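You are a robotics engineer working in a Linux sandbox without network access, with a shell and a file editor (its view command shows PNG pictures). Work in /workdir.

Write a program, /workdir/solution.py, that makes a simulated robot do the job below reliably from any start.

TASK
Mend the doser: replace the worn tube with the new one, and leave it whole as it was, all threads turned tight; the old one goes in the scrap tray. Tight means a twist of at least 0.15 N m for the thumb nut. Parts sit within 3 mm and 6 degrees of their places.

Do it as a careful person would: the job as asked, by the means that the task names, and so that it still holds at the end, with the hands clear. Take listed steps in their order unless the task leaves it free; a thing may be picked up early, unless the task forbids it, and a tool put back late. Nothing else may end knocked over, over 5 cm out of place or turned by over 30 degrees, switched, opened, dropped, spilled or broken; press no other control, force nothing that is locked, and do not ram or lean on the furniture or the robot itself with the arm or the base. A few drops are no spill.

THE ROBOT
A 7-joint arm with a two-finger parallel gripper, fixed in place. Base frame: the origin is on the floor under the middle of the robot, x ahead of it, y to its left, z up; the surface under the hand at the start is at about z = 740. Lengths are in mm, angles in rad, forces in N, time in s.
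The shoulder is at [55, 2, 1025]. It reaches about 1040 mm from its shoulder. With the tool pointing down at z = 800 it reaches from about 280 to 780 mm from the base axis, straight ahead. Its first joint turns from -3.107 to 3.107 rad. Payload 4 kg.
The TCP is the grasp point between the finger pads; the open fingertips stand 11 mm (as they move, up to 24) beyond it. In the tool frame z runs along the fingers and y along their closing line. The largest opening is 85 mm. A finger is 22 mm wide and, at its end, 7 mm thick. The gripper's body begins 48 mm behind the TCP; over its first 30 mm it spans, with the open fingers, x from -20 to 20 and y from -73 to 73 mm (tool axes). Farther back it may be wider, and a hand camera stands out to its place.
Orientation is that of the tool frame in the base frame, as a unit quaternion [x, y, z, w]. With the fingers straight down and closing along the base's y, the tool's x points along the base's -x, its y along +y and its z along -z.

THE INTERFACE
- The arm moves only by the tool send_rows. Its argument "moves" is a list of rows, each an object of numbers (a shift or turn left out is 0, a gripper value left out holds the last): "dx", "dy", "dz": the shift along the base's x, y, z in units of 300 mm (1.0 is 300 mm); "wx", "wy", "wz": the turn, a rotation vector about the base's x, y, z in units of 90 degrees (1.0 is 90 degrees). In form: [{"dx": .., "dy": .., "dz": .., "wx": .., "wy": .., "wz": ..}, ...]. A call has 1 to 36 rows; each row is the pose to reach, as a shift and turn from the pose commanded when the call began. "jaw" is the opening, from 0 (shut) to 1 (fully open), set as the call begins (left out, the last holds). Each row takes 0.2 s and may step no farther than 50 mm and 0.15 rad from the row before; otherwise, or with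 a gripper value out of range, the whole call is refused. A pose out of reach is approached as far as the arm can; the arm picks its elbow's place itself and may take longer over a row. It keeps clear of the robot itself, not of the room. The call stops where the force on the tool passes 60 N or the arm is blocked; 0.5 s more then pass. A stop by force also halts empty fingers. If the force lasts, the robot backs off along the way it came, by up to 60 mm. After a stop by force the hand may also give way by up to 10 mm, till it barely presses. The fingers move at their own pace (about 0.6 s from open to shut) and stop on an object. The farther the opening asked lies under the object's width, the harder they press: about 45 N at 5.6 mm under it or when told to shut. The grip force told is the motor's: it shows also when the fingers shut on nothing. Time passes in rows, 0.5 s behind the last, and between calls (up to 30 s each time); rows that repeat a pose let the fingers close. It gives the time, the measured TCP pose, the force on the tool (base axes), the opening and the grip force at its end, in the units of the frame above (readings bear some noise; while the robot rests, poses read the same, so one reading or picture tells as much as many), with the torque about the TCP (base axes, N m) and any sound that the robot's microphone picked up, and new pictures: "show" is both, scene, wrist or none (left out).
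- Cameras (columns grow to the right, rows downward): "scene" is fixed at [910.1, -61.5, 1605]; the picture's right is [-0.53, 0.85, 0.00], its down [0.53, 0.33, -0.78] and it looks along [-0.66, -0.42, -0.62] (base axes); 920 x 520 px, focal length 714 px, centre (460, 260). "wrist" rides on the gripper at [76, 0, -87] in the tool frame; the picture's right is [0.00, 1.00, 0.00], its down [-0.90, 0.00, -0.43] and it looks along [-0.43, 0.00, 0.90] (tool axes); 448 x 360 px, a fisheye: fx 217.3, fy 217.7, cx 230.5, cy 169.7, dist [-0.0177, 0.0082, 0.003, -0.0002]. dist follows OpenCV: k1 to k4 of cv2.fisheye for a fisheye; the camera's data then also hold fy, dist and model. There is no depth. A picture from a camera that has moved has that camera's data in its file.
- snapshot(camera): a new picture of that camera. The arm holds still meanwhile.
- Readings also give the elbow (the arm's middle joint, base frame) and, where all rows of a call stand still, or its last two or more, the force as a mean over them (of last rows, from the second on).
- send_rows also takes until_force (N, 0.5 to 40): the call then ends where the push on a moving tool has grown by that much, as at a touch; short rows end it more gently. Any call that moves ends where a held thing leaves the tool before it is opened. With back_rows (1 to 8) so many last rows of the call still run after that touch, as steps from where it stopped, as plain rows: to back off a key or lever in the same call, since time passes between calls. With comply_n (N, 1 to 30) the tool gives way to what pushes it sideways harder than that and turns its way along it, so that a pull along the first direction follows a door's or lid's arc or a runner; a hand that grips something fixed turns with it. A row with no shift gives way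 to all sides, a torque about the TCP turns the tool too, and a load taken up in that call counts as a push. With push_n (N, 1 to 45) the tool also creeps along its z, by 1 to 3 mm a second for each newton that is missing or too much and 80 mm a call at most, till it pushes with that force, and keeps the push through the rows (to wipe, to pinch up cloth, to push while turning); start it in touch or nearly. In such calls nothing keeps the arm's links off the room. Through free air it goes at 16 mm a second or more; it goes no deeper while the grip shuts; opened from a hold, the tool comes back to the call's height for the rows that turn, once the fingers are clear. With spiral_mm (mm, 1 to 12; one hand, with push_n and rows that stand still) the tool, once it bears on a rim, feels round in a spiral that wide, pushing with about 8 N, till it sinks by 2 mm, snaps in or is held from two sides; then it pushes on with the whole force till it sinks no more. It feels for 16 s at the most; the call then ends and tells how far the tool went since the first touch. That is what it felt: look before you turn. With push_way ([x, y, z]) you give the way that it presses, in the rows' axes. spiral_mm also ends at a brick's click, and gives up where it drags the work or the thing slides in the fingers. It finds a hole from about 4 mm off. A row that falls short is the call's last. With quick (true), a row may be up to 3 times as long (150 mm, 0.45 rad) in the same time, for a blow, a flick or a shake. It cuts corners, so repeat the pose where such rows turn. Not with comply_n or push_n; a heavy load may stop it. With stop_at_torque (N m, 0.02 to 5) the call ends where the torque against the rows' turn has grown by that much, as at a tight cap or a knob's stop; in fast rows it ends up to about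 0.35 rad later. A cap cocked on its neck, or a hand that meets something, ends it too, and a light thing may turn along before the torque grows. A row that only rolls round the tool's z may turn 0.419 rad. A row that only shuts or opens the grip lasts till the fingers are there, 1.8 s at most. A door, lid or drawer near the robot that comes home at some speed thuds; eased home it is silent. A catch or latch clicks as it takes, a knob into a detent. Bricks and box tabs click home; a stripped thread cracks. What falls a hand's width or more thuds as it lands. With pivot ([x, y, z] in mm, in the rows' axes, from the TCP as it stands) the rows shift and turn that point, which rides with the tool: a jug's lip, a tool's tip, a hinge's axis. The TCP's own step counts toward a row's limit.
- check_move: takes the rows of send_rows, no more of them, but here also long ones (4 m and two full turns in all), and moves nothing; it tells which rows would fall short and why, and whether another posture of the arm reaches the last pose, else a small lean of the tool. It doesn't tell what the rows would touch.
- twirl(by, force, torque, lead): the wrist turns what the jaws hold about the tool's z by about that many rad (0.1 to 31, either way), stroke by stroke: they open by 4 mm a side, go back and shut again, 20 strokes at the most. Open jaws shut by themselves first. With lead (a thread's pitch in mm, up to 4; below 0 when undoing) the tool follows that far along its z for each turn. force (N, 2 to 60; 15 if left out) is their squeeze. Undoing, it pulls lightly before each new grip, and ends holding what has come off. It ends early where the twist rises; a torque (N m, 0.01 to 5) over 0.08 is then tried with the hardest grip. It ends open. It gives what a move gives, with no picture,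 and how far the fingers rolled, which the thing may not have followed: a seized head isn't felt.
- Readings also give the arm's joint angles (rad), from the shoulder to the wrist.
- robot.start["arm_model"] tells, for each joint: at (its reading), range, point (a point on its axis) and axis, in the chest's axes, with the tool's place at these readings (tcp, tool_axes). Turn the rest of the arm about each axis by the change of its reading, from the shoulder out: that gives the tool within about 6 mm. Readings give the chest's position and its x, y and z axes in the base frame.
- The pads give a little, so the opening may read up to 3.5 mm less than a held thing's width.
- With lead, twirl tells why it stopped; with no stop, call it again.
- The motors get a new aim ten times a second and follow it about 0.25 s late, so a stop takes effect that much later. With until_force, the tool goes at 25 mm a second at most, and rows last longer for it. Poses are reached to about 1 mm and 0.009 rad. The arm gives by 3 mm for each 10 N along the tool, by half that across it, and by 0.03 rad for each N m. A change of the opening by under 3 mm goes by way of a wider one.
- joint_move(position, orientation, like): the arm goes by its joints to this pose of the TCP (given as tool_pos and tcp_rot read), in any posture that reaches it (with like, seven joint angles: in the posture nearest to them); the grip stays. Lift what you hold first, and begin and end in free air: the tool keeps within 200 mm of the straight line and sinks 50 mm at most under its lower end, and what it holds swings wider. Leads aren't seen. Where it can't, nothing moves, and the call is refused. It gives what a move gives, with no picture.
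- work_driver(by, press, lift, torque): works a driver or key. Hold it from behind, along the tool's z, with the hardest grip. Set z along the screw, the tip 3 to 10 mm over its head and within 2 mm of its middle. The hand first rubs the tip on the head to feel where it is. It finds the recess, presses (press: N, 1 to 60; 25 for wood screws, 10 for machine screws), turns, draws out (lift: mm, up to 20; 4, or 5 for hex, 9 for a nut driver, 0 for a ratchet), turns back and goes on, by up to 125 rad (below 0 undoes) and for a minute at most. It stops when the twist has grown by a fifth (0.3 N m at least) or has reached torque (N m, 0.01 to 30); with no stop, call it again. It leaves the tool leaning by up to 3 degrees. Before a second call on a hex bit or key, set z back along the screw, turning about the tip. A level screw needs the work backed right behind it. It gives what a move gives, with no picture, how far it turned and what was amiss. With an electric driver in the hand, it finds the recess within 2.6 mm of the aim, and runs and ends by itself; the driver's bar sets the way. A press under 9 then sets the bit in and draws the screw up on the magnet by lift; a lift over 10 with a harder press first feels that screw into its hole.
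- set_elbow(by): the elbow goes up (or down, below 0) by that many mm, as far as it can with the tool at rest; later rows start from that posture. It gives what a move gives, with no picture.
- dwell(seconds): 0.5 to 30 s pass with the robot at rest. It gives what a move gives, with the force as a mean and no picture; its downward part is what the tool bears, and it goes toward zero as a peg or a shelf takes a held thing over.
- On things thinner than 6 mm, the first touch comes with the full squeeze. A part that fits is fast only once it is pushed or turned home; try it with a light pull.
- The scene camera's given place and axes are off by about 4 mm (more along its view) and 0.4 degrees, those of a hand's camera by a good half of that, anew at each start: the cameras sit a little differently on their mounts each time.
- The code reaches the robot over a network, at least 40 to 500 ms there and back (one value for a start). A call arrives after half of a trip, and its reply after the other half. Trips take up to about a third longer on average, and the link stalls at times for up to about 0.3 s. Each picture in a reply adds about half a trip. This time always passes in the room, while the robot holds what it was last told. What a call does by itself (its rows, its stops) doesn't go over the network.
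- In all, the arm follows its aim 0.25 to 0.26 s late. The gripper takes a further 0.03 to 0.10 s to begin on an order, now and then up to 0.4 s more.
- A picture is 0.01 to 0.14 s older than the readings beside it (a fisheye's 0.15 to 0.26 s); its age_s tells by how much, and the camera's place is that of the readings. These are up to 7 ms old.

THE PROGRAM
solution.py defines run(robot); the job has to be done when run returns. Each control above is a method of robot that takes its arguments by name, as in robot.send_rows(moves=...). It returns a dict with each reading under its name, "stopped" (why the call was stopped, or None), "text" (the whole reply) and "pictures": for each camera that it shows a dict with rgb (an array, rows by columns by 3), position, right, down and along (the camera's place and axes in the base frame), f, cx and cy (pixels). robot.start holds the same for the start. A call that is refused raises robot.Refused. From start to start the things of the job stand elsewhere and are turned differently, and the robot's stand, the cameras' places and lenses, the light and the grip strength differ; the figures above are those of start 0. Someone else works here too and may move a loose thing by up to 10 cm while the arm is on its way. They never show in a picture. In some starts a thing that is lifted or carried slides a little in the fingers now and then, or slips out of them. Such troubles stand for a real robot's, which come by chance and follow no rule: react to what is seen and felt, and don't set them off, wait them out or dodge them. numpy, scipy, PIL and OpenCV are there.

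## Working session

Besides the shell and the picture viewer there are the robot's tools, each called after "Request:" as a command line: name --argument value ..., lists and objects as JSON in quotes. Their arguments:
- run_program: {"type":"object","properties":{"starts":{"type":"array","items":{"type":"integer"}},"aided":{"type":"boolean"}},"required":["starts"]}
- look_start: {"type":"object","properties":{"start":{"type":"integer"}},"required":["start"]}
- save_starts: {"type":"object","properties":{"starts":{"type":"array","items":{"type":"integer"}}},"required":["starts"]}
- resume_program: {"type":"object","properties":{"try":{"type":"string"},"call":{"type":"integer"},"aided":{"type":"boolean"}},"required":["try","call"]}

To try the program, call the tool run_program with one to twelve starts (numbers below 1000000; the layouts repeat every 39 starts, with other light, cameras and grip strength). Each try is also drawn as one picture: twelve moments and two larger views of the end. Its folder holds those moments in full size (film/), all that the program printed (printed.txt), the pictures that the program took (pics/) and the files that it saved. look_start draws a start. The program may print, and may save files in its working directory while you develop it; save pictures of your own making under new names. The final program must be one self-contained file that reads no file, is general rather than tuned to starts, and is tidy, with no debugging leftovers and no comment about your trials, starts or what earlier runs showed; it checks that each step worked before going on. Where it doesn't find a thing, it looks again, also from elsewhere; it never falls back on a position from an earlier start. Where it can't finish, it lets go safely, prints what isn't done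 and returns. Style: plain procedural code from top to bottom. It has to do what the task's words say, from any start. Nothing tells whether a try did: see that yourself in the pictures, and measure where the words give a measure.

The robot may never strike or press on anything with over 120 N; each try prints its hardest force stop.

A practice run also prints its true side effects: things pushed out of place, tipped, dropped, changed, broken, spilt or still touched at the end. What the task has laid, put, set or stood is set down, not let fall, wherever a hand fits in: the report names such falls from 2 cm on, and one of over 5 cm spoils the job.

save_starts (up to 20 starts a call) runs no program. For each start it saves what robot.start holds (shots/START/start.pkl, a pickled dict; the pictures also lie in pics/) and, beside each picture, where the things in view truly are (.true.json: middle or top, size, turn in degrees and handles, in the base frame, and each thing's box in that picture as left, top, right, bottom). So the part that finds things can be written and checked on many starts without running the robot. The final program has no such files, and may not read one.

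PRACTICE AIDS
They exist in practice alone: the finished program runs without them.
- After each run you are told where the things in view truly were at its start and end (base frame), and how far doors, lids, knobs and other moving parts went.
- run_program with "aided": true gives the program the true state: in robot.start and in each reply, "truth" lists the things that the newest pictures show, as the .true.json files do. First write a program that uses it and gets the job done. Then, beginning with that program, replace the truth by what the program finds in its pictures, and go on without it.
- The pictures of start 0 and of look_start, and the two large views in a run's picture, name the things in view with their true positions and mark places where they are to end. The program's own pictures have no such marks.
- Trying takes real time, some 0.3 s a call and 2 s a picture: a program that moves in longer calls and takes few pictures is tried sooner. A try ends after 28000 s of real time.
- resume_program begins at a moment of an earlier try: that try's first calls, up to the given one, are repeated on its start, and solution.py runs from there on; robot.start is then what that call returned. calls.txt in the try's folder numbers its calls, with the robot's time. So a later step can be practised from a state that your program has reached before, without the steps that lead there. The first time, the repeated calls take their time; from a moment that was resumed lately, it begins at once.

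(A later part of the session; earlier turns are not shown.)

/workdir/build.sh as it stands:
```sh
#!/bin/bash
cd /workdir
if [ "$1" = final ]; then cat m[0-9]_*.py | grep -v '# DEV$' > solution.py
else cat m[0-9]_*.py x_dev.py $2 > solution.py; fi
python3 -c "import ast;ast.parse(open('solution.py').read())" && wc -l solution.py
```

```bash
cd /workdir && cat m5_job.py
```

```text
# ---------------------------------------------------------------- handling parts


def easiest(tools):
    return min(tools, key=lambda tool: abs(wrist_turn(tool)))


def grasps(name, pose):
    """The two tool poses from which a part at this pose can go into or out of the doser."""
    across = np.pi / 2 if name == "cover" else 0
    return [pose @ downward((0, 0, THINGS[name]["hold"]), across + half) for half in (0, np.pi)]


def toppled(name):
    return name in ROUND and tilt_of(state["poses"][name]) > 0.6


def toward(pose):
    """The bearing to which a pose's z axis leans."""
    return np.arctan2(pose[1, 2], pose[0, 2])


def round_grasp(name):
    """The grasp on a loose nut or roller, however it lies, that keeps the hand clearest of other things."""
    pose = state["poses"][name]
    tips = place(pose, (0, 0, 13))
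    tips[2] = underside(name, pose) + (5 if toppled(name) else THINGS[name]["hold"] - fingertip(25))
    yaws = bearing(tips) + np.linspace(-2, 2, 11)
    if abs(pose[2, 2]) < np.cos(0.25):
        yaws = toward(pose) + np.array([0, np.pi])
    tops, points = skyline(name, 2), hand_points(THINGS[name]["opening"])
    dodges = ((0, -0.25, 0.25, -0.5, 0.5), (0, -5, 5)) if name in state["strayed"] else ((0,), (0,))
    options = []
    for yaw, pitch, aside in itertools.product(yaws, *dodges):
        tool = downward(tips + UP * 9 * abs(pitch), yaw) @ frame((aside, 0, 0), (0, pitch, 0))
        tool = tool @ frame((0, 0, -fingertip(25)))
        failures = sum(np.linalg.norm(turn_between(tool, other)) < 0.45 for other in state["blocked"])
        options.append((tool, -np.sqrt(overlap(tops, place(reachable(tool), points)).sum()) - 16 * abs(pitch)
                        - 0.6 * abs(aside) - 0.6 * wrist_turn(tool) ** 2 - 12 * failures))
    return likeliest(options)[0]


def best_grasp(name):
    """The grasp that leaves the wrist room for what follows."""
    if name in ROUND and name not in state["fitted"]:
        return round_grasp(name)
    pose = seat_of(name) if name in state["fitted"] else state["poses"][name]
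    if name in NUTS:
        return downward(pose[:3, 3] + UP * THINGS[name]["hold"], bearing(pose[:3, 3]) - NUT_STROKE)
    options = grasps(name, pose)
    through = [tool for tool, later in zip(options, grasps(name, seat_of(name)))
               if max(abs(wrist_turn(tool)), abs(wrist_turn(later))) < WRIST_RANGE]
    return easiest(through or options)


def approach(name, hover):
    """Go to hover() till a picture from there shows the thing where it was expected. Gives the picture."""
    width = opening()
    for _ in range(6):
        known = state["poses"][name]
        if not travel(hover()):
            return None
        view = look()
        if not see(view, name):
            find_again(name)
            if not state["held"]:
                set_jaw(width)
        elif np.abs(place(known, corners(name)) - place(state["poses"][name], corners(name))).max() < 10:
            return view
    raise RuntimeError(f"the {name} can't be made out from near by")


def take_hold(name, ideal):
    """Note how a part sits in the shut fingers: they square it up, but it keeps its lean along them."""
    pads = frame((0, 0, 16))
    miss = np.linalg.inv(state["tool"] @ pads) @ ideal @ pads
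    kept = frame(miss[:3, 3] * (1, 0, 1), turn_between(np.eye(4), miss) * (0, 1, 0))
    state["held"] = name
    state["grip"] = pads @ kept @ np.linalg.inv(ideal @ pads) @ state["poses"][name]


def check_grip(view, freedom=(0.4, 0.4, 4), slides=(0, 5)):
    """Measure the held part's pose in the fingers; it may have slid down. Tells whether it shows there."""
    name, known = state["held"], view["tool"] @ state["grip"]
    turns = (0, 0, 0) if name in ROUND else (0.03, 0.03, 0.06)
    pose, share = likeliest(fit([view], shape_of(name), raised(known, -slid), freedom + turns) for slid in slides)
    trace_fit([view], name, known, pose, share)  # DEV
    if share > 0.45:
        state["grip"] = np.linalg.inv(view["tool"]) @ pose
    return share > 0.45


def let_go():
    """Open the fingers and lift them clear of the part."""
    name, state["held"] = state["held"], None
    set_jaw(THINGS[name]["opening"])
    slide(raised(state["aim"], 30), step=10)


def reach_for(name):
    """Bring the open fingers round a part. Gives the grasp aimed at, or None if something was in the way."""
    def hover():
        tool = raised(best_grasp(name), 36)
        return clear_above(name, tool) if name in state["strayed"] else tool

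    fitted = name in state["fitted"]
    set_jaw(THINGS[name]["opening"])
    view = approach("doser" if fitted else name, hover)
    ideal = best_grasp(name)
    if fitted:
        pose, share = confirm([view], name, seat_of(name), (1, 1, 3 * (name in NUTS), 0, 0, 0))
        state["poses"][name] = pose if share > 0.5 and name != "cover" else seat_of(name)
        ideal = shifted(ideal, (state["poses"][name] - seat_of(name))[:3, 3])
    goal, start = reachable(ideal, slack=6), state["aim"]
    if feel(raised(goal, 23), step=4):
        feel(goal, step=2)
    if state["tool"][2, 3] < goal[2, 3] + 3.5 + 1.5 * min(len(state["blocked"]), 3):
        return ideal
    state["blocked"].append(ideal)
    slide(raised(state["aim"], start[2, 3] - state["aim"][2, 3]), step=10)
    return None


def twirl(**options):
    return note(state["robot"].twirl(force=30, **options))["stopped"]


def pick(name):
    """Take a part from the doser or from where it lies. Tells whether it is held."""
    ideal = reach_for(name)
    if ideal is None:
        return False
    set_jaw(0)
    take_hold(name, ideal)
    if holds() and name in NUTS and name in state["fitted"]:
        for _ in range(5):
            if twirl(by=-31, lead=-PITCH):
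                break
    if not holds():
        set_jaw(THINGS[name]["opening"])
        state["held"] = None
        return False
    if not toppled(name):
        check_grip(look(), (2, 2, 0.3), slides=(0,))
    state["fitted"].discard(name)
    state["strayed"].discard(name)
    state["blocked"] = []
    slide(raised(state["aim"], THINGS[name]["depth"] + 4), step=4, until_force=12)
    return not lost()


def lost():
    """Tells whether the held part has left the fingers; if so, it is looked for."""
    if holds():
        return False
    name, state["held"] = state["held"], None
    state["poses"][name] = state["tool"] @ state["grip"]
    find_again(name)
    return True


def touch_down(pose, height=CARRY):
    """Carry the held part at a height and lower it to a pose, by feel. Tells whether it stands there."""
    name = state["held"]
    goal = reachable(pose @ np.linalg.inv(state["grip"]), slack=5)
    if travel(raised(goal, height - lowest(goal)), height):
        if not toppled(name):
            check_grip(look())
        goal = raised(goal, underside(name, pose) - lowest(goal))
        if feel(raised(goal, 12), step=5):
            feel(raised(goal, -6), step=1)
    if lost():
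        return False
    if state["tool"][2, 3] > goal[2, 3] + 11:
        state["taken"].append(footprint(name, pose))
        return False
    state["poses"][name] = pose
    return True


def set_down(pose):
    """Put the held part down at a pose. Tells whether it was seen there afterwards."""
    name = state["held"]
    if not touch_down(pose):
        return False
    let_go()
    return see(look(), name)


def park(name):
    """Put the held part on a free place, turned so that it can go straight into the doser from there."""
    spots = free_spots(name)
    if not spots:
        raise RuntimeError(f"there is no room to put the {name} down")
    tool = level(spots[0]) @ np.linalg.inv(state["grip"])
    sideways = THINGS[name]["kind"] == "tube" or tool[2, 2] > -np.cos(0.1)
    pose = level(spots[0], bearing(spots[0]) + np.copysign(1.5 * sideways, wrist_turn(state["tool"])) - untilted(tool)[0])
    return set_down(shifted(pose, spots[0] - on_table(footprint(name, pose)[0])))


def leaning(point, yaw, lean):
    """The tool with its pads at a point, leant about the fingers' closing line."""
    return downward(point, yaw) @ frame(turn=(0, lean, 0)) @ frame(-PADS)


def turning_place(name):
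    """A free place, and a direction across the arm in which the hand has room to lean both ways."""
    tops, points = skyline(name, 16), hand_points(THINGS[name]["opening"])
    options = []
    for rank, spot in enumerate(free_spots(name)[:2400:12]):
        for way in bearing(spot) + np.copysign((1.2, 1.55, 1.9), wrist_turn(state["tool"])):
            tools = [leaning(spot + UP * 14, way, lean) for lean in np.linspace(*LEANS, 4)]
            depth = sum(overlap(tops, place(tool, points)).sum() for tool in tools)
            options.append(((spot, way), -depth - 0.01 * rank - 100 * max(max(map(overreach, tools)) + 15, 0)))
    if not options:
        raise RuntimeError(f"there is no room to turn the {name} over")
    return likeliest(options)[0]


def stand_up(name):
    """Turn a toppled part upright on a free place, by quarter turns. The fingers stay round it lest it roll."""
    spot, way = turning_place(name)
    tilts = [np.pi - 0.01, THINGS[name]["lying"]][int(tilt_of(state["poses"][name]) < 2.3):]
    carried = downward(spot, way) @ state["grip"]
    poses = [stood(name, spot, tilts[0], way + half) @ frame(turn=UP * spin)
             for half in (0, np.pi) for spin in np.radians(np.arange(0, 360, 5))]
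    pose = min(poses, key=lambda pose: np.linalg.norm(turn_between(pose, carried)))
    if not touch_down(pose):
        return
    sense = np.sign(np.cos(toward(pose) - way))
    for tilt in tilts:
        state["poses"][name] = stood(name, spot, tilt, toward(pose))
        pads = spot + UP * (16.5 if name in ROLLERS and tilt > 2.3 else 13) + state["poses"][name][:3, 2] * (3, 3, 0)
        before, after = (leaning(pads, way, np.mean(LEANS) + share * sense * min(tilt, np.pi / 2))
                         for share in (-0.5, 0.5))
        state["held"] = None
        set_jaw(30)
        slide(before, step=3)
        set_jaw(0)
        take_hold(name, before)
        turned_up = after @ state["grip"]
        if not touch_down(shifted(turned_up, spot - (*place(turned_up, UP * 10)[:2], underside(name, turned_up))),
                          TABLE + 15):
            return
    let_go()
    state["poses"][name] = level(spot)


def scrap_pose():
    """The pose inside the scrap tray at which the held tube is easiest to reach."""
    def effort(option):
        tool = inside(*option) @ np.linalg.inv(state["grip"])
        turn = abs(wrist_turn(tool))
        return (max(overreach(tool), -10) + 0.3 * np.hypot(*option[:2]) + 12 * (option[2] % 2)
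                + 3 * turn + 300 * max(turn - WRIST_RANGE, 0))

    def inside(x, y, quarters):
        return state["poses"]["scrap tray"] @ level((x, y, 4), quarters * np.pi / 2) @ frame((0, -40, 0))

    return inside(*min(((x, y, quarters) for quarters in range(4) for y in (-18, 0, 18)
                        for x in ((0,) if quarters % 2 else (-10, 0, 10))), key=effort))


def scrap(name):
    view = approach("scrap tray", lambda: raised(scrap_pose() @ np.linalg.inv(state["grip"]), CARRY - TABLE))
    return not lost() and view is not None and set_down(scrap_pose())


def seated_tool(name):
    """The tool's pose when the held part sits in its place."""
    seat, ungrip = seat_of(name), np.linalg.inv(state["grip"])
    if name in ROUND:
        yaw = bearing(seat[:3, 3]) + NUT_STROKE if name in NUTS else yaw_of(easiest(grasps(name, seat)))
        seat = turned(seat, UP * (yaw - yaw_of(seat @ ungrip)))
    return seat @ ungrip


def insert(name):
    """Lower the held part into its place, feeling round for the way in. Tells whether it got there."""
    depth = THINGS[name]["depth"]
    for attempt in range(12):
        if attempt % 3 == 0:
            view = approach("doser", lambda: raised(seated_tool(name), depth + 14))
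            if view is None or not holds() or not check_grip(view):
                return False
        goal = reachable(seated_tool(name), slack=4)
        home = goal[2, 3] + (THREAD if name in NUTS else 0)
        slide(shifted(goal, heading(2.4 * attempt) * 0.65 * np.sqrt(attempt) + UP * (depth + 4)), step=8)
        for force in (3, 4, 5):
            if holds() and state["tool"][2, 3] > home + 1.2:
                if name in ROLLERS and state["tool"][2, 3] < home + 9:
                    # The roller's foot bears on the tube: ease it towards the shaft.
                    inward = unit(state["poses"]["doser"][:3, 3] - on_table(seat_of(name)[:3, 3]))
                    slide(shifted(state["aim"], inward * 1.1 + UP * 2))
                lower(home - 3, step=1, force=force)
        log("INSERT", name, attempt, round(state["tool"][2, 3] - home, 1))  # DEV
        if not holds() or state["tool"][2, 3] < home + (2 if name in ROUND else 3):
            return holds()
        slide(raised(state["aim"], goal[2, 3] + depth + 4 - state["aim"][2, 3]), step=5)
    return False


def tighten():
    """Run the held nut down its thread. Tells whether it then withstands a slow test twist."""
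    for _ in range(5):
        if twirl(by=31, lead=PITCH, torque=TIGHT):
            set_jaw(0)
            axis = state["aim"][:3, 2]
            gave = follow([turned(state["aim"], axis * 0.006 * k) for k in range(1, 37)], stop_at_torque=0.8 * TIGHT)
            log("TWIST", state["reading"]["torque"])  # DEV
            if not gave:
                return True
    return False


def is_seated(view, name):
    """Whether a picture shows a part in its place on the doser."""
    seat = seat_of(name)
    pose, share = confirm([view], name, seat, (1, 1, 3, 0, 0, 0 if name in ROUND else 0.03))
    return share > 0.5 and np.linalg.norm((pose - seat)[:3, 3]) < 2.5


def awkward(name):
    """Whether a part is held so that it had better be set down and taken anew."""
    tool = seated_tool(name)
    lean = np.pi - tilt_of(tool)
    if name in ROUND:
        return lean > 0.07 or np.linalg.norm(state["grip"][:2, 3]) > 3
    if abs(wrist_turn(tool)) > WRIST_RANGE + 0.1 or overreach(tool) > 10 and lean > 0.03:
        return True
    return lean > 0.2 and len(free_spots(name, least=0)) > 0


def install(name):
    """Put the held part in its place on the doser. Tells whether it sits there."""
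    if name in state["doubted"]:
        state["doubted"].remove(name)
        if park(name):
            find_again(name)
        return False
    if awkward(name) or not insert(name):
        if not lost():
            park(name)
        return False
    tight = name not in NUTS or tighten()
    let_go()
    state["fitted"].add(name)
    if not tight:
        state["doubted"].add(name)
    view = look()
    return tight and see(view, "doser") and is_seated(view, name)


def move(name, put):
    """Take a part and put it away, as often as it takes."""
    for _ in range(10):
        if state["held"] or pick(name):
            if toppled(name):
                stand_up(name)
            elif put(name):
                return
    raise RuntimeError(f"the {name} would not go where it belongs")


# ---------------------------------------------------------------- the job


def get_ready(robot):
    model = robot.start["arm_model"]
    base, shoulder, _, elbow, _, wrist, _ = np.array(model["point"])
    state.update(robot=robot, shoulder=np.array([*base[:2], shoulder[2]]) + robot.start["chest position"],
                 span=np.linalg.norm(elbow - shoulder) + np.linalg.norm(wrist - elbow),
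                 hand=np.linalg.norm(model["tcp"] - wrist), mount=np.zeros(6), pictures=0, poses={}, taken=[],
                 blocked=[], strayed=set(), doubted=set(), held=None, fitted={*ROUND, "cover", "worn tube"})
    note(robot.start)


def look_round():
    raise_elbow()
    first = look("scene")
    map_table(calibrate(), [first, look("scene")])
    for name in ("new tube", "scrap tray"):
        state["poses"][name] = search_table(name)


def withdraw():
    """Put down whatever is still held, and take the hand clear."""
    try:
        for _ in range(3):
            if state["held"] and holds():
                park(state["held"])
    except (RuntimeError, state["robot"].Refused) as trouble:
        print(f"While putting down: {trouble}.")
    if state["held"] and holds():
        lower(TABLE, step=3)
        let_go()
    slide(reachable(raised(state["aim"], max(0, LOOKOUT - state["aim"][2, 3]))))


STEPS = [("first nut", park), ("second nut", park), ("cover", park), ("first roller", park), ("second roller", park),
         ("worn tube", scrap), ("new tube", install), ("first roller", install), ("second roller", install),
         ("cover", install), ("first nut", install), ("second nut", install)]


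def run(robot):
    get_ready(robot)
    left = list(STEPS)
    try:
        look_round()
        while left:
            move(*left[0])
            left.pop(0)
    except (RuntimeError, robot.Refused) as trouble:
        print(f"Stopped: {trouble}.")
        print("Not done:", ", ".join(f"{put.__name__} the {name}" for name, put in left) + ".")
    withdraw()
```

```bash
cd /workdir && cat x_dev.py drop.py r.py sm.sh fin.py lg.sh; cat dev.py ep.py
```

```text
# ================= development only
import pickle, traceback, time, os
np.set_printoptions(suppress=True, linewidth=200)
_LOG = open('log.txt', 'w')
_D = dict(n=0, shots=[], truth=None, t=0)
RESUME = None
def log(*a): print(*a, file=_LOG, flush=True)
_TN = {'doser': 'rotor', 'scrap tray': 'scrap', 'cover': 'pump cover'}
def _true(name, pose):
    n = 'thumb nut' if name in NUTS else 'roller' if name in ROLLERS else _TN.get(name, name)
    L = [x for x in _D['truth'] or [] if x['name'] == n]
    if not L: return ''
    mid = place(pose, {'nut': (0, 0, 9), 'roller': (0, 0, 9.5), 'cover': (0, 0, 12), 'tube': (0, 40, 10.5), 'doser': (0, 0, 60), 'tray': (0, 0, 4)}[THINGS[name]['kind']])
    x = min(L, key=lambda x: np.linalg.norm(x.get('centre', x.get('top')) - mid))
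    return 'err %s yaw %.1f tilt %s' % ((mid - x.get('centre', x.get('top'))).round(1), 0 if name in ROUND else np.degrees(wrap(yaw_of(pose) - np.radians(x['yaw']))), x.get('tilt'))
def trace_fit(views, name, guess, pose, share):
    if (share > 0.5 or not _D.get('searching')) and not _D.get('quiet'):
        log('     fit', name, '%.2f' % share, pose[:3, 3].round(1), 'd', (pose - guess)[:3, 3].round(1), np.degrees(turn_between(guess, pose) @ guess[:3, :3]).round(1), '' if has_colour(views[0], name, pose) else 'COLOUR %s' % tone_at(views[0], place(pose, THINGS[name]['spots'])).round(2), _true(name, pose))
class _Proxy:
    def __init__(s, r): s.r = r; s.start = r.start; s.Refused = r.Refused
    def __getattr__(s, k):
        def call(**kw):
            if time.time() - _D.setdefault('t0', time.time()) > _D.get('limit', 2400): raise TimeoutError('dev limit')
            r = getattr(s.r, k)(**kw); _D['n'] += 1
            who = '/'.join(f.name for f in traceback.extract_stack()[:-1] if f.filename == __file__ and f.name not in ('run', 'move', 'follow', 'slide', '_run', 'w', '<lambda>', 'call', '<module>'))
            if k == 'snapshot':
                _D['truth'] = r.get('truth')
                _D['shots'].append(dict(n=_D['n'], who=who, pic=r['pictures'][kw['camera']], truth=r.get('truth'), w=opening(), p=state['tool'][:3, 3], R=state['tool'][:3, :3], st=pickle.loads(pickle.dumps({k: state.get(k) for k in ('mount', 'poses', 'fitted', 'held', 'grip')}))))
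                log(_D['n'], who, kw['camera'])
            elif 'tool_pos' in r:
                stop = (r['stopped'] or '').replace("the force on the tool changed by as much as was asked; the commanded pose now lies on the row's line, as far along as the tool got", 'force')
                extra = [l for l in r['text'].split('\n') if l.split(':')[0] not in ('t', 'tool_pos', 'tcp_rot', 'contact_force', 'torque', 'gripper_width', 'grasp_force', 'joint angles', 'elbow', 'chest position', 'chest axes', 'mean force') and not l.startswith(('joints allow', 'stopped'))]
                log(_D['n'], who, 't%.0f' % r['t'], r['tool_pos'], 'F', np.round(r['contact_force']).astype(int), 'w', r['gripper_width'], 'q3 %.1f q7 %.1f' % (r['joint angles'][2], r['joint angles'][6]), stop, extra or '')
            return r
        return call
_search, _move, _run, _fa = search, move, run, find_again
def find_again(name):
    for c in ('wrist', 'scene'):
        look(c); log('   TRUTH', [(x['name'], x['centre'], x['yaw'], x['tilt']) for x in _D['truth'] or [] if name.split()[-1] in x['name']])
    return _fa(name)
def search(*a, **k):
    _D['searching'] = True
    try: return _search(*a, **k)
    finally: _D['searching'] = False
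_bs = best_stance
def best_stance(views, name, point):
    _D['quiet'] = True; pose, share = _bs(views, name, point); _D['quiet'] = False
    log('   STANCE %.2f' % share, pose[:3, 3].round(), 'tilt %.0f' % np.degrees(tilt_of(pose)), _true(name, pose)); return pose, share
def move(name, put):
    index = STEPS.index((name, put)) if (name, put) in STEPS else -1
    log('== STEP', index, name, put.__name__, 'after call', _D['n'])
    pickle.dump((index, {k: v for k, v in state.items() if k not in ('robot', 'reading')}), open('state_%d.pkl' % _D['n'], 'wb'))
    return _move(name, put)
def run(robot):
    t0 = time.time()
    try:
        if RESUME:
            get_ready(_Proxy(robot)); index, saved = pickle.load(open('/workdir/%s/state_%d.pkl' % RESUME, 'rb'))
            state.update(saved); _D['n'] = RESUME[1]
            old = [s for s in pickle.load(open('/workdir/%s/shots.pkl' % RESUME[0], 'rb')) if s['n'] <= RESUME[1]]
            T = lambda s: frame(s['p'], Rotation.from_matrix(s['R']).as_rotvec())
            if 'tool in camera' not in state:
                for s in old:
                    if s['pic'].get('model'):
                        state['pictures'] += 1; m = np.linalg.inv(given_pose(s['pic'])) @ T(s)
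                        state['tool in camera'] = between(state.get('tool in camera', m), m, 1 / state['pictures'])
            cal = [s for s in old if 'calibrate' in s['who'] and s['pic'].get('model')][-6:]
            if cal: map_table([make_view(s['pic'], T(s), s['w']) for s in cal], [make_view(s['pic']) for s in old if s['who'] == 'look_round/look'])
            globals().get('experiment', lambda i: [move(*s) for s in STEPS[i:]])(index)
        else: _run(_Proxy(robot))
    except Exception:
        log(traceback.format_exc()); print(traceback.format_exc()[-300:])
    finally:
        pickle.dump(_D['shots'], open('shots.pkl', 'wb')); log('real', round(time.time() - t0))
# dev only: let the part go by opening the jaw at a random moment of a carry
_rng=np.random.default_rng(int(os.getcwd().split('start')[-1])+1000*int(os.getcwd().split('/')[-1][:3]))
_follow,_move2=follow,move
P_DROP=dict(nut=0.6,roller=0.6,cover=0.5,tube=0.5)
def follow(poses,**o):
    who=[f.name for f in traceback.extract_stack()]
    if _D.get('drop') and state['held'] and 'travel' in who and len(poses)>3:
        _D['drop']=False; k=len(poses) if _rng.random()<0.25 else _rng.integers(1,len(poses)); name=state['held']
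        if not _follow(poses[:k],**o): return False
        at=state['aim']; tilt=_rng.uniform(0,0.6) if name in ROUND and lowest(at)>CARRY-5 and overreach(at)<-40 else 0
        if tilt: slide(turned(raised(at,15),at[:3,1]*tilt*_rng.choice([-1,1])))
        set_jaw(opening()+9); set_jaw(0); slide(at)
        log('DROP',name,at[:3,3].round(),'in doser frame',place(np.linalg.inv(state['poses']['doser']),at[:3,3]).round()); return False
    return _follow(poses,**o)
def move(name,put):
    _D['drop']=_rng.random()<P_DROP[THINGS[name]['kind']]
    try: _move2(name,put)
    except RuntimeError as e:
        log('Error',e)
        if state['held']: withdraw()
RESUME=('runs/016_start234',160)
def experiment(i):
    name='second roller'
    pick(name)
    approach("doser", lambda: raised(seated_tool(name), 32))
    goal=seated_tool(name); D=state['poses']['doser'][:3,:3]*(-1,-1,1)
    for k in range(12):
        settle(shifted(goal, heading(2.4*k)*0.7*np.sqrt(k)+UP*22))
        if not lower(goal[2,3]+7,1): break
    for dy in (0,-1.2,1.2):
        row=[]
        for dx in (0,0.7,1.4,0.7,0,-0.7,-1.4,-2.1,-1.4,-0.7):
            slide(shifted(goal,D@(dx,dy,0)+UP*6),rest=2); F=np.array(state['reading']['contact_force'])@D
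            lower(goal[2,3]-3,0.7,2.5)
            row.append('(%.1f,%.1f F%.0f,%.0f)%.1f'%(*((state['tool']-goal)[:3,3]@D)[:2],*F[:2],(state['tool']-goal)[2,3]))
            slide(raised(state['aim'],goal[2,3]+6-state['aim'][2,3]))
        print(' '.join(row)); look()
#!/bin/bash
# summary of the logs of a batch: ./sm.sh 015
for d in runs/$1_*; do echo "#### $d $(tail -1 $d/log.txt)"; 
awk '/^== STEP/{st=$3} /INSERT/{printf "I%s:%s/%s ",st,$(NF-1),$NF} /TWIST/{printf "T%s ",$NF} /pick\/set_jaw/{n[st]++; if(n[st]>1) printf "\n  REPICK step %s call %s\n",st,$1} /TRUTH|Error|sound|heard/{printf "\n  [%s] %s\n",st,substr($0,1,230)} /stopped/&&!/: force|tighten/{printf "\n  [%s] %s\n",st,substr($0,1,260)} END{print ""}' $d/log.txt | grep -v '^$'; done
import sys,glob,pickle,numpy as np
for d in sorted(glob.glob('runs/%s_*'%sys.argv[1])):
    S=pickle.load(open(d+'/shots.pkl','rb')); last={}; out=[]
    for s in S:
        for x in s['truth'] or []:
            if x['name'] in('doser leaflet','pump barrel','pump spring','blue spares tray','scrap tray','doser'):
                c=np.array([*x['centre'],x['yaw']])
                if x['name'] not in last: last[x['name']]=c
                if np.abs((c-last[x['name']]+180)%360-180).max()>2: out.append('%s moved %s by call %d %s'%(x['name'],c-last[x['name']],s['n'],s['who'])); last[x['name']]=c
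    T=[s for s in S if s['truth'] and any(x['name']=='doser' for x in s['truth'])][-1]['truth']; D=[x for x in T if x['name']=='doser'][0]; a=np.radians(D['yaw']); R=np.array([[np.cos(a),np.sin(a)],[-np.sin(a),np.cos(a)]])
    print(d[5:],' '.join('%s(%d,%d,%d t%d%s)'%(x['name'].split()[-1],*np.round(R@(np.array(x['centre'])-D['centre'])[:2]-(0,9)),x['centre'][2],x['tilt'],' y%d'%((x['yaw']-D['yaw']+180)%360-180) if x['name'] in('rotor','pump cover','new tube') else '') for x in T if x['name'] in('rotor','roller','pump cover','new tube','thumb nut')))
    for o in out: print('    ',o)
#!/bin/bash
# ./lg.sh run from to
awk -v a=$2 -v b=$3 '/^[0-9]+ /{n=$1} n>=a&&n<=b' runs/$1/log.txt | sed -e 's/ q3 [-0-9.]*//' -e 's/  */ /g' -e 's/\[ /[/g' -e 's/ yaw 0.0 tilt 0//' -e 's/install\///' | cut -c1-${4:-200}
from vis import *
import os
for f in sorted(glob.glob('m[0-9]_*.py')): exec(compile(open(f).read(),f,'exec'))
def T_of(sh):
    T=np.eye(4);T[:3,:3]=sh['R'];T[:3,3]=sh['p'];return T
def V(sh): return make_view(sh['pic'],T_of(sh),sh['w'] if sh['pic'].get('model') else None)
def tru(L,n): return [x for x in L if x['name']==n]
def overlay(view,items,sc=3,crop=None):
    im=cv2.resize((255*(view['colour']/255)**0.7).astype(np.uint8),None,fx=sc,fy=sc,interpolation=cv2.INTER_CUBIC)
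    m=cv2.resize(view['clear'],None,fx=sc,fy=sc,interpolation=cv2.INTER_NEAREST)
    cv2.drawContours(im,cv2.findContours(m,cv2.RETR_LIST,cv2.CHAIN_APPROX_NONE)[0],-1,(0,120,255),1)
    allp=[]
    for shape,pose in items:
        P=visible_edges(shape,place(np.linalg.inv(pose),camera_pose(view)[:3,3]))[0]
        uv=(project(view,place(pose,P))+0.5)*sc-0.5; allp.append(uv)
        for u in uv: cv2.circle(im,tuple(np.round(u*8).astype(int)),6,(0,255,0),-1,cv2.LINE_AA,3)
    if crop:
        p=np.vstack(allp); c=((p.min(0)+p.max(0))/2); im=cv2.getRectSubPix(im,crop,(float(int(c[0])),float(int(c[1]))))
    return im
np.set_printoptions(suppress=True,linewidth=200)
def true_pose(L,name):
    n={'doser':'rotor','scrap tray':'scrap'}.get(name,name); x=tru(L,n)
    if not x: return None
    x=x[0]; c=x.get('centre',x.get('top')); a=np.radians(x['yaw'])
    if 'tube' in name: return level([*c[:2],c[2]-10.5],a)@frame((0,-40,0))
    return level([*c[:2],740],a)
SPOT={'doser':[[(x,y,50) for x in(-65,65) for y in(-65,-35,45)],[(x,y,74) for x,y in ring(44,end=np.pi)]],'new tube':[[(x,0,22) for x in range(-40,41,8)],[(x,y+58,6) for x,y in ring(35.4,end=np.pi)]],'scrap tray':[[(x,y,10) for x,y in ring(40)]]}
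def log(*a,**k): pass
def trace_fit(*a): pass
ALL={'first nut','second nut','cover','first roller','second roller','worn tube'}
state.update(mount=np.zeros(6),blocked=[],strayed=set(),fitted=set(ALL),poses={},taken=[],shoulder=np.array([60,0,1024.7]),span=735.,hand=309.5,held=None)
def S(run): return {s['n']:s for s in pickle.load(open(glob.glob('runs/'+run)[0]+'/shots.pkl','rb'))}
def restore(sh): state.update(pickle.loads(pickle.dumps(sh['st']))); return V(sh)
def gam(v): return (255*(v['colour']/255)**0.7).astype(np.uint8)
from dev import *
import re
TN={'nut':'thumb nut','roller':'roller','cover':'pump cover'}
def episodes(pat):
    """find_again episodes: (run, name, state, shots, true part)"""
    for d in sorted(glob.glob('runs/'+pat)):
        sh=pickle.load(open(d+'/shots.pkl','rb')); steps=[(int(m[2]),m[1]) for m in re.findall(r'== STEP (\d+) (.*) \w+ after call (\d+)',open(d+'/log.txt').read())]
        i=0; seen=[]
        while i<len(sh):
            if 'find_again' not in sh[i]['who']: i+=1; continue
            j=i+2
            while j<len(sh) and 'find_again/find_again' in sh[j]['who']: j+=1
            E=sh[i:j]; i=j; n0,name=[s for s in steps if s[0]<E[0]['n']][-1]
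            st=pickle.load(open(d+'/state_%d.pkl'%n0,'rb'))[1]; st.update(E[0]['st']); state.update(st)
            kind=THINGS[name]['kind']; T={tuple(x['centre']):x for s in E for x in s['truth'] if x['name']==TN.get(kind,name)}
            others=[seat_of(o) if o in st['fitted'] else st['poses'][o] for o in ROUND if o!=name and THINGS[o]['kind']==kind]
            T=[x for c,x in T.items() if all(np.linalg.norm(c-place(o,(0,0,9)))>8 for o in others)]
            x=min(T,key=lambda x:np.linalg.norm(x['centre'][:2]-st['poses'][name][:2,3])) if T else None
            key=(kind,x and (*x['centre'],x['tilt']))
            if key in seen: continue
            seen.append(key); yield d[-3:],name,pickle.loads(pickle.dumps(st)),E,x
if __name__=='__main__':
    import sys
    pickle.dump(list(episodes(sys.argv[1])),open('ep.pkl','wb'))
```

```bash
cd /workdir && ./build.sh dev && cp -r m[0-9]_*.py bak/ && python3 -c "
print([(s,s%39) for s in range(300,345)])"
```

```text
1395 solution.py
[(300, 27), (301, 28), (302, 29), (303, 30), (304, 31), (305, 32), (306, 33), (307, 34), (308, 35), (309, 36), (310, 37), (311, 38), (312, 0), (313, 1), (314, 2), (315, 3), (316, 4), (317, 5), (318, 6), (319, 7), (320, 8), (321, 9), (322, 10), (323, 11), (324, 12), (325, 13), (326, 14), (327, 15), (328, 16), (329, 17), (330, 18), (331, 19), (332, 20), (333, 21), (334, 22), (335, 23), (336, 24), (337, 25), (338, 26), (339, 27), (340, 28), (341, 29), (342, 30), (343, 31), (344, 32)]
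```

Request:
run_program --starts '[305,306,309,310,316,317,334,335]' --aided true

```text
start 305: the program ran to its end; ended at 1230 s after 251 calls; force stops 0; side effects: none; picture: runs/019_start305/film.png
truly, at the start (base frame, mm): doser middle [468.0, 469.0, 784.0], turned -175.0 degrees; new tube middle [490.0, 731.0, 750.0], turned 33.0 degrees; rotor middle [469.0, 460.0, 800.0], turned -175.0 degrees; pump cover middle [469.0, 460.0, 826.0], turned -175.0 degrees; roller middle [490.0, 462.0, 802.0], turned -175.0 degrees; roller middle [448.0, 458.0, 802.0], turned -175.0 degrees; thumb nut middle [528.0, 466.0, 827.0], turned -175.0 degrees; thumb nut middle [409.0, 455.0, 827.0], turned -175.0 degrees; worn tube middle [467.0, 477.0, 800.0], turned -175.0 degrees; scrap top [648.0, 319.0, 744.0], turned 123.0 degrees; glass cloth middle [46.0, 551.0, 767.0], its own corners [[43.0, 609.0, 741.0], [-24.0, 663.0, 746.0], [2.0, 547.0, 741.0], [168.0, 508.0, 751.0]], 17% lying open; doser leaflet middle [283.0, 283.0, 873.0], turned 135.0 degrees; blue spares tray middle [320.0, 657.0, 744.0], turned 145.0 degrees
truly, at the end (base frame, mm): doser middle [468.0, 468.0, 784.0], turned -174.0 degrees; new tube middle [467.0, 476.0, 800.0], turned -174.0 degrees; rotor middle [468.0, 459.0, 800.0], turned -175.0 degrees; pump cover middle [468.0, 459.0, 826.0], turned -174.0 degrees; roller middle [489.0, 461.0, 802.0], turned -172.0 degrees; roller middle [448.0, 457.0, 802.0], turned -176.0 degrees; thumb nut middle [528.0, 465.0, 827.0], turned -169.0 degrees; thumb nut middle [409.0, 454.0, 827.0], turned 166.0 degrees; worn tube middle [654.0, 308.0, 754.0], turned 123.0 degrees; scrap top [648.0, 319.0, 744.0], turned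 123.0 degrees; scrap tray middle [648.0, 319.0, 752.0], turned 123.0 degrees; doser leaflet middle [283.0, 283.0, 873.0], turned 135.0 degrees; pump barrel middle [629.0, 771.0, 791.0], turned 142.0 degrees; blue spares tray middle [320.0, 657.0, 744.0], turned 145.0 degrees

start 306: the program ran to its end; ended at 1247 s after 284 calls; force stops 0; side effects: none; picture: runs/019_start306/film.png
truly, at the start (base frame, mm): doser middle [447.0, -572.0, 784.0], turned -170.0 degrees; new tube middle [241.0, -685.0, 754.0], turned -159.0 degrees; rotor middle [448.0, -580.0, 800.0], turned -170.0 degrees; pump cover middle [448.0, -580.0, 826.0], turned -170.0 degrees; roller middle [469.0, -577.0, 802.0], turned -170.0 degrees; roller middle [428.0, -584.0, 802.0], turned -170.0 degrees; thumb nut middle [507.0, -570.0, 827.0], turned -170.0 degrees; thumb nut middle [389.0, -591.0, 827.0], turned -170.0 degrees; worn tube middle [445.0, -564.0, 800.0], turned -170.0 degrees; scrap top [538.0, -350.0, 744.0], turned -146.0 degrees; pump barrel middle [148.0, -361.0, 791.0], turned -128.0 degrees; pump spring middle [35.0, -530.0, 758.0], turned -123.0 degrees; blue spares tray middle [241.0, -684.0, 744.0], turned -159.0 degrees
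truly, at the end (base frame, mm): doser middle [439.0, -568.0, 784.0], turned -168.0 degrees; new tube middle [437.0, -560.0, 800.0], turned -167.0 degrees; rotor middle [441.0, -577.0, 800.0], turned -163.0 degrees; pump cover middle [442.0, -578.0, 826.0], turned -168.0 degrees; roller middle [460.0, -571.0, 802.0], turned -168.0 degrees; roller middle [420.0, -583.0, 802.0], turned -158.0 degrees; thumb nut middle [499.0, -564.0, 827.0], turned -168.0 degrees; thumb nut middle [382.0, -590.0, 827.0], turned 177.0 degrees; worn tube middle [537.0, -352.0, 754.0], turned -146.0 degrees; scrap top [538.0, -350.0, 744.0], turned -146.0 degrees; doser leaflet middle [646.0, -705.0, 873.0], turned -137.0 degrees; scrap tray middle [538.0, -350.0, 752.0], turned -146.0 degrees; blue spares tray middle [241.0, -684.0, 744.0], turned -159.0 degrees

start 309: the program ran to its end; ended at 1280 s after 291 calls; force stops 0; side effects: none; picture: runs/019_start309/film.png
truly, at the start (base frame, mm): doser middle [478.0, -518.0, 784.0], turned -174.0 degrees; new tube middle [295.0, -622.0, 754.0], turned -75.0 degrees; rotor middle [479.0, -527.0, 800.0], turned -174.0 degrees; pump cover middle [479.0, -527.0, 826.0], turned -174.0 degrees; roller middle [499.0, -524.0, 802.0], turned -174.0 degrees; roller middle [458.0, -529.0, 802.0], turned -174.0 degrees; thumb nut middle [538.0, -520.0, 827.0], turned -174.0 degrees; thumb nut middle [419.0, -533.0, 827.0], turned -174.0 degrees; worn tube middle [477.0, -510.0, 800.0], turned -174.0 degrees; scrap top [595.0, -339.0, 744.0], turned -139.0 degrees; pump barrel middle [148.0, -361.0, 791.0], turned -128.0 degrees; pump spring middle [35.0, -530.0, 758.0], turned -123.0 degrees
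truly, at the end (base frame, mm): doser middle [477.0, -518.0, 784.0], turned -174.0 degrees; new tube middle [477.0, -510.0, 800.0], turned -174.0 degrees; rotor middle [478.0, -526.0, 800.0], turned -171.0 degrees; pump cover middle [478.0, -526.0, 826.0], turned -174.0 degrees; roller middle [499.0, -524.0, 802.0], turned -158.0 degrees; roller middle [458.0, -530.0, 802.0], turned -170.0 degrees; thumb nut middle [538.0, -520.0, 827.0], turned -164.0 degrees; thumb nut middle [419.0, -533.0, 827.0], turned -176.0 degrees; worn tube middle [596.0, -340.0, 754.0], turned -140.0 degrees; scrap top [595.0, -339.0, 744.0], turned -139.0 degrees; doser leaflet middle [636.0, -707.0, 873.0], turned -135.0 degrees; scrap tray middle [595.0, -339.0, 752.0], turned -139.0 degrees; blue spares tray middle [274.0, -616.0, 744.0], turned -140.0 degrees

start 310: the program ran to its end; ended at 1211 s after 261 calls; force stops 0; side effects: none; picture: runs/019_start310/film.png
truly, at the start (base frame, mm): doser middle [94.0, -590.0, 784.0], turned 164.0 degrees; new tube middle [13.0, -821.0, 750.0], turned 90.0 degrees; rotor middle [91.0, -599.0, 800.0], turned 164.0 degrees; pump cover middle [91.0, -599.0, 826.0], turned 164.0 degrees; roller middle [112.0, -605.0, 802.0], turned 164.0 degrees; roller middle [71.0, -593.0, 802.0], turned 164.0 degrees; thumb nut middle [149.0, -615.0, 827.0], turned 164.0 degrees; thumb nut middle [34.0, -582.0, 827.0], turned 164.0 degrees; worn tube middle [96.0, -582.0, 800.0], turned 164.0 degrees; scrap top [299.0, -771.0, 744.0], turned 177.0 degrees
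truly, at the end (base frame, mm): doser middle [94.0, -591.0, 784.0], turned 164.0 degrees; new tube middle [96.0, -583.0, 800.0], turned 164.0 degrees; rotor middle [91.0, -600.0, 800.0], turned 165.0 degrees; pump cover middle [91.0, -600.0, 826.0], turned 164.0 degrees; roller middle [111.0, -605.0, 802.0], turned 161.0 degrees; roller middle [71.0, -594.0, 802.0], turned 167.0 degrees; thumb nut middle [149.0, -616.0, 827.0], turned 160.0 degrees; thumb nut middle [34.0, -583.0, 827.0], turned 149.0 degrees; worn tube middle [289.0, -756.0, 754.0], turned 178.0 degrees; scrap top [299.0, -771.0, 744.0], turned 177.0 degrees; pump barrel middle [-50.0, -460.0, 791.0], turned -173.0 degrees; scrap tray middle [299.0, -771.0, 752.0], turned 177.0 degrees

start 316: the program ran to its end; ended at 1134 s after 231 calls; force stops 0; side effects: none; picture: runs/019_start316/film.png
truly, at the start (base frame, mm): doser middle [112.0, -557.0, 784.0], turned 117.0 degrees; new tube middle [-141.0, -699.0, 754.0], turned -160.0 degrees; rotor middle [104.0, -561.0, 800.0], turned 117.0 degrees; pump cover middle [104.0, -561.0, 826.0], turned 117.0 degrees; roller middle [114.0, -580.0, 802.0], turned 117.0 degrees; roller middle [95.0, -543.0, 802.0], turned 117.0 degrees; thumb nut middle [131.0, -615.0, 827.0], turned 117.0 degrees; thumb nut middle [78.0, -508.0, 827.0], turned 117.0 degrees; worn tube middle [120.0, -554.0, 800.0], turned 117.0 degrees; scrap top [327.0, -768.0, 744.0], turned 171.0 degrees
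truly, at the end (base frame, mm): doser middle [112.0, -557.0, 784.0], turned 117.0 degrees; new tube middle [120.0, -554.0, 800.0], turned 117.0 degrees; rotor middle [104.0, -561.0, 800.0], turned 116.0 degrees; pump cover middle [104.0, -560.0, 826.0], turned 117.0 degrees; roller middle [112.0, -580.0, 802.0], turned 118.0 degrees; roller middle [95.0, -542.0, 802.0], turned 115.0 degrees; thumb nut middle [131.0, -615.0, 827.0], turned 144.0 degrees; thumb nut middle [77.0, -508.0, 827.0], turned 121.0 degrees; worn tube middle [332.0, -753.0, 754.0], turned 171.0 degrees; scrap top [327.0, -768.0, 744.0], turned 171.0 degrees; pump barrel middle [0.0, -410.0, 791.0], turned -173.0 degrees; scrap tray middle [327.0, -768.0, 752.0], turned 171.0 degrees; blue spares tray middle [-143.0, -683.0, 744.0], turned 166.0 degrees; doser leaflet middle [100.0, -1000.0, 873.0], turned -180.0 degrees

start 317: the program ran to its end; ended at 1242 s after 241 calls; force stops 0; side effects: none; picture: runs/019_start317/film.png
truly, at the start (base frame, mm): doser middle [444.0, -33.0, 784.0], turned -72.0 degrees; new tube middle [579.0, -349.0, 753.0], turned 163.0 degrees; rotor middle [452.0, -30.0, 800.0], turned -72.0 degrees; pump cover middle [452.0, -30.0, 826.0], turned -72.0 degrees; roller middle [446.0, -10.0, 802.0], turned -72.0 degrees; roller middle [459.0, -50.0, 802.0], turned -72.0 degrees; thumb nut middle [434.0, 27.0, 827.0], turned -72.0 degrees; thumb nut middle [471.0, -87.0, 827.0], turned -72.0 degrees; worn tube middle [436.0, -35.0, 800.0], turned -72.0 degrees; scrap top [593.0, 187.0, 744.0], turned -99.0 degrees; pump barrel middle [310.0, -100.0, 791.0], turned -83.0 degrees; scrap tray middle [593.0, 187.0, 752.0], turned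 -99.0 degrees
truly, at the end (base frame, mm): doser middle [443.0, -33.0, 784.0], turned -72.0 degrees; new tube middle [435.0, -35.0, 800.0], turned -72.0 degrees; rotor middle [452.0, -30.0, 800.0], turned -72.0 degrees; pump cover middle [452.0, -31.0, 826.0], turned -72.0 degrees; roller middle [445.0, -11.0, 802.0], turned -71.0 degrees; roller middle [458.0, -50.0, 802.0], turned -70.0 degrees; thumb nut middle [433.0, 27.0, 827.0], turned -83.0 degrees; thumb nut middle [470.0, -87.0, 827.0], turned -78.0 degrees; worn tube middle [591.0, 189.0, 754.0], turned 81.0 degrees; scrap top [593.0, 187.0, 744.0], turned -99.0 degrees; pump barrel middle [310.0, -100.0, 791.0], turned -83.0 degrees; scrap tray middle [593.0, 187.0, 752.0], turned -99.0 degrees; pump spring middle [350.0, -300.0, 758.0], turned -78.0 degrees; blue spares tray middle [628.0, -235.0, 744.0], turned -102.0 degrees

start 334: the program ran to its end; ended at 1247 s after 226 calls; force stops 0; side effects: none; picture: runs/019_start334/film.png
truly, at the start (base frame, mm): doser middle [488.0, 491.0, 784.0], turned 114.0 degrees; new tube middle [343.0, 645.0, 754.0], turned -79.0 degrees; rotor middle [479.0, 487.0, 800.0], turned 114.0 degrees; pump cover middle [479.0, 487.0, 826.0], turned 114.0 degrees; roller middle [488.0, 468.0, 802.0], turned 114.0 degrees; roller middle [471.0, 507.0, 802.0], turned 114.0 degrees; thumb nut middle [504.0, 433.0, 827.0], turned 114.0 degrees; thumb nut middle [455.0, 542.0, 827.0], turned 114.0 degrees; worn tube middle [495.0, 494.0, 800.0], turned 114.0 degrees; scrap top [650.0, 314.0, 744.0], turned 136.0 degrees; doser leaflet middle [283.0, 283.0, 873.0], turned 135.0 degrees; scrap tray middle [650.0, 314.0, 752.0], turned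 136.0 degrees
truly, at the end (base frame, mm): doser middle [487.0, 490.0, 784.0], turned 114.0 degrees; new tube middle [494.0, 493.0, 800.0], turned 114.0 degrees; rotor middle [479.0, 487.0, 800.0], turned 112.0 degrees; pump cover middle [479.0, 487.0, 826.0], turned 114.0 degrees; roller middle [487.0, 467.0, 802.0], turned 114.0 degrees; roller middle [471.0, 506.0, 802.0], turned 98.0 degrees; thumb nut middle [503.0, 432.0, 827.0], turned 107.0 degrees; thumb nut middle [454.0, 542.0, 827.0], turned -68.0 degrees; worn tube middle [651.0, 316.0, 754.0], turned -45.0 degrees; scrap top [650.0, 314.0, 744.0], turned 136.0 degrees; doser leaflet middle [283.0, 283.0, 873.0], turned 135.0 degrees; scrap tray middle [650.0, 314.0, 752.0], turned 136.0 degrees; blue spares tray middle [355.0, 656.0, 744.0], turned 108.0 degrees; pump barrel middle [629.0, 771.0, 791.0], turned 142.0 degrees

start 335: the program ran to its end; ended at 1213 s after 247 calls; force stops 0; side effects: none; picture: runs/019_start335/film.png
truly, at the start (base frame, mm): doser middle [319.0, 539.0, 784.0], turned -10.0 degrees; new tube middle [514.0, 766.0, 754.0], turned 27.0 degrees; rotor middle [321.0, 548.0, 800.0], turned -10.0 degrees; pump cover middle [321.0, 548.0, 826.0], turned -10.0 degrees; roller middle [300.0, 552.0, 802.0], turned -10.0 degrees; roller middle [341.0, 544.0, 802.0], turned -10.0 degrees; thumb nut middle [262.0, 559.0, 827.0], turned -10.0 degrees; thumb nut middle [380.0, 537.0, 827.0], turned -10.0 degrees; worn tube middle [318.0, 531.0, 800.0], turned -10.0 degrees; scrap top [94.0, 676.0, 744.0], turned 30.0 degrees; pump barrel middle [400.0, 410.0, 791.0], turned 7.0 degrees
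truly, at the end (base frame, mm): doser middle [319.0, 540.0, 784.0], turned -10.0 degrees; new tube middle [318.0, 532.0, 800.0], turned -11.0 degrees; rotor middle [321.0, 548.0, 800.0], turned -10.0 degrees; pump cover middle [322.0, 549.0, 826.0], turned -10.0 degrees; roller middle [301.0, 552.0, 802.0], turned -11.0 degrees; roller middle [342.0, 544.0, 802.0], turned -7.0 degrees; thumb nut middle [262.0, 559.0, 827.0], turned -19.0 degrees; thumb nut middle [380.0, 538.0, 827.0], turned -6.0 degrees; worn tube middle [97.0, 677.0, 754.0], turned 30.0 degrees; scrap top [94.0, 676.0, 744.0], turned 30.0 degrees; pump barrel middle [400.0, 410.0, 791.0], turned 7.0 degrees; scrap tray middle [94.0, 676.0, 752.0], turned 30.0 degrees; blue spares tray middle [532.0, 765.0, 744.0], turned -8.0 degrees
```

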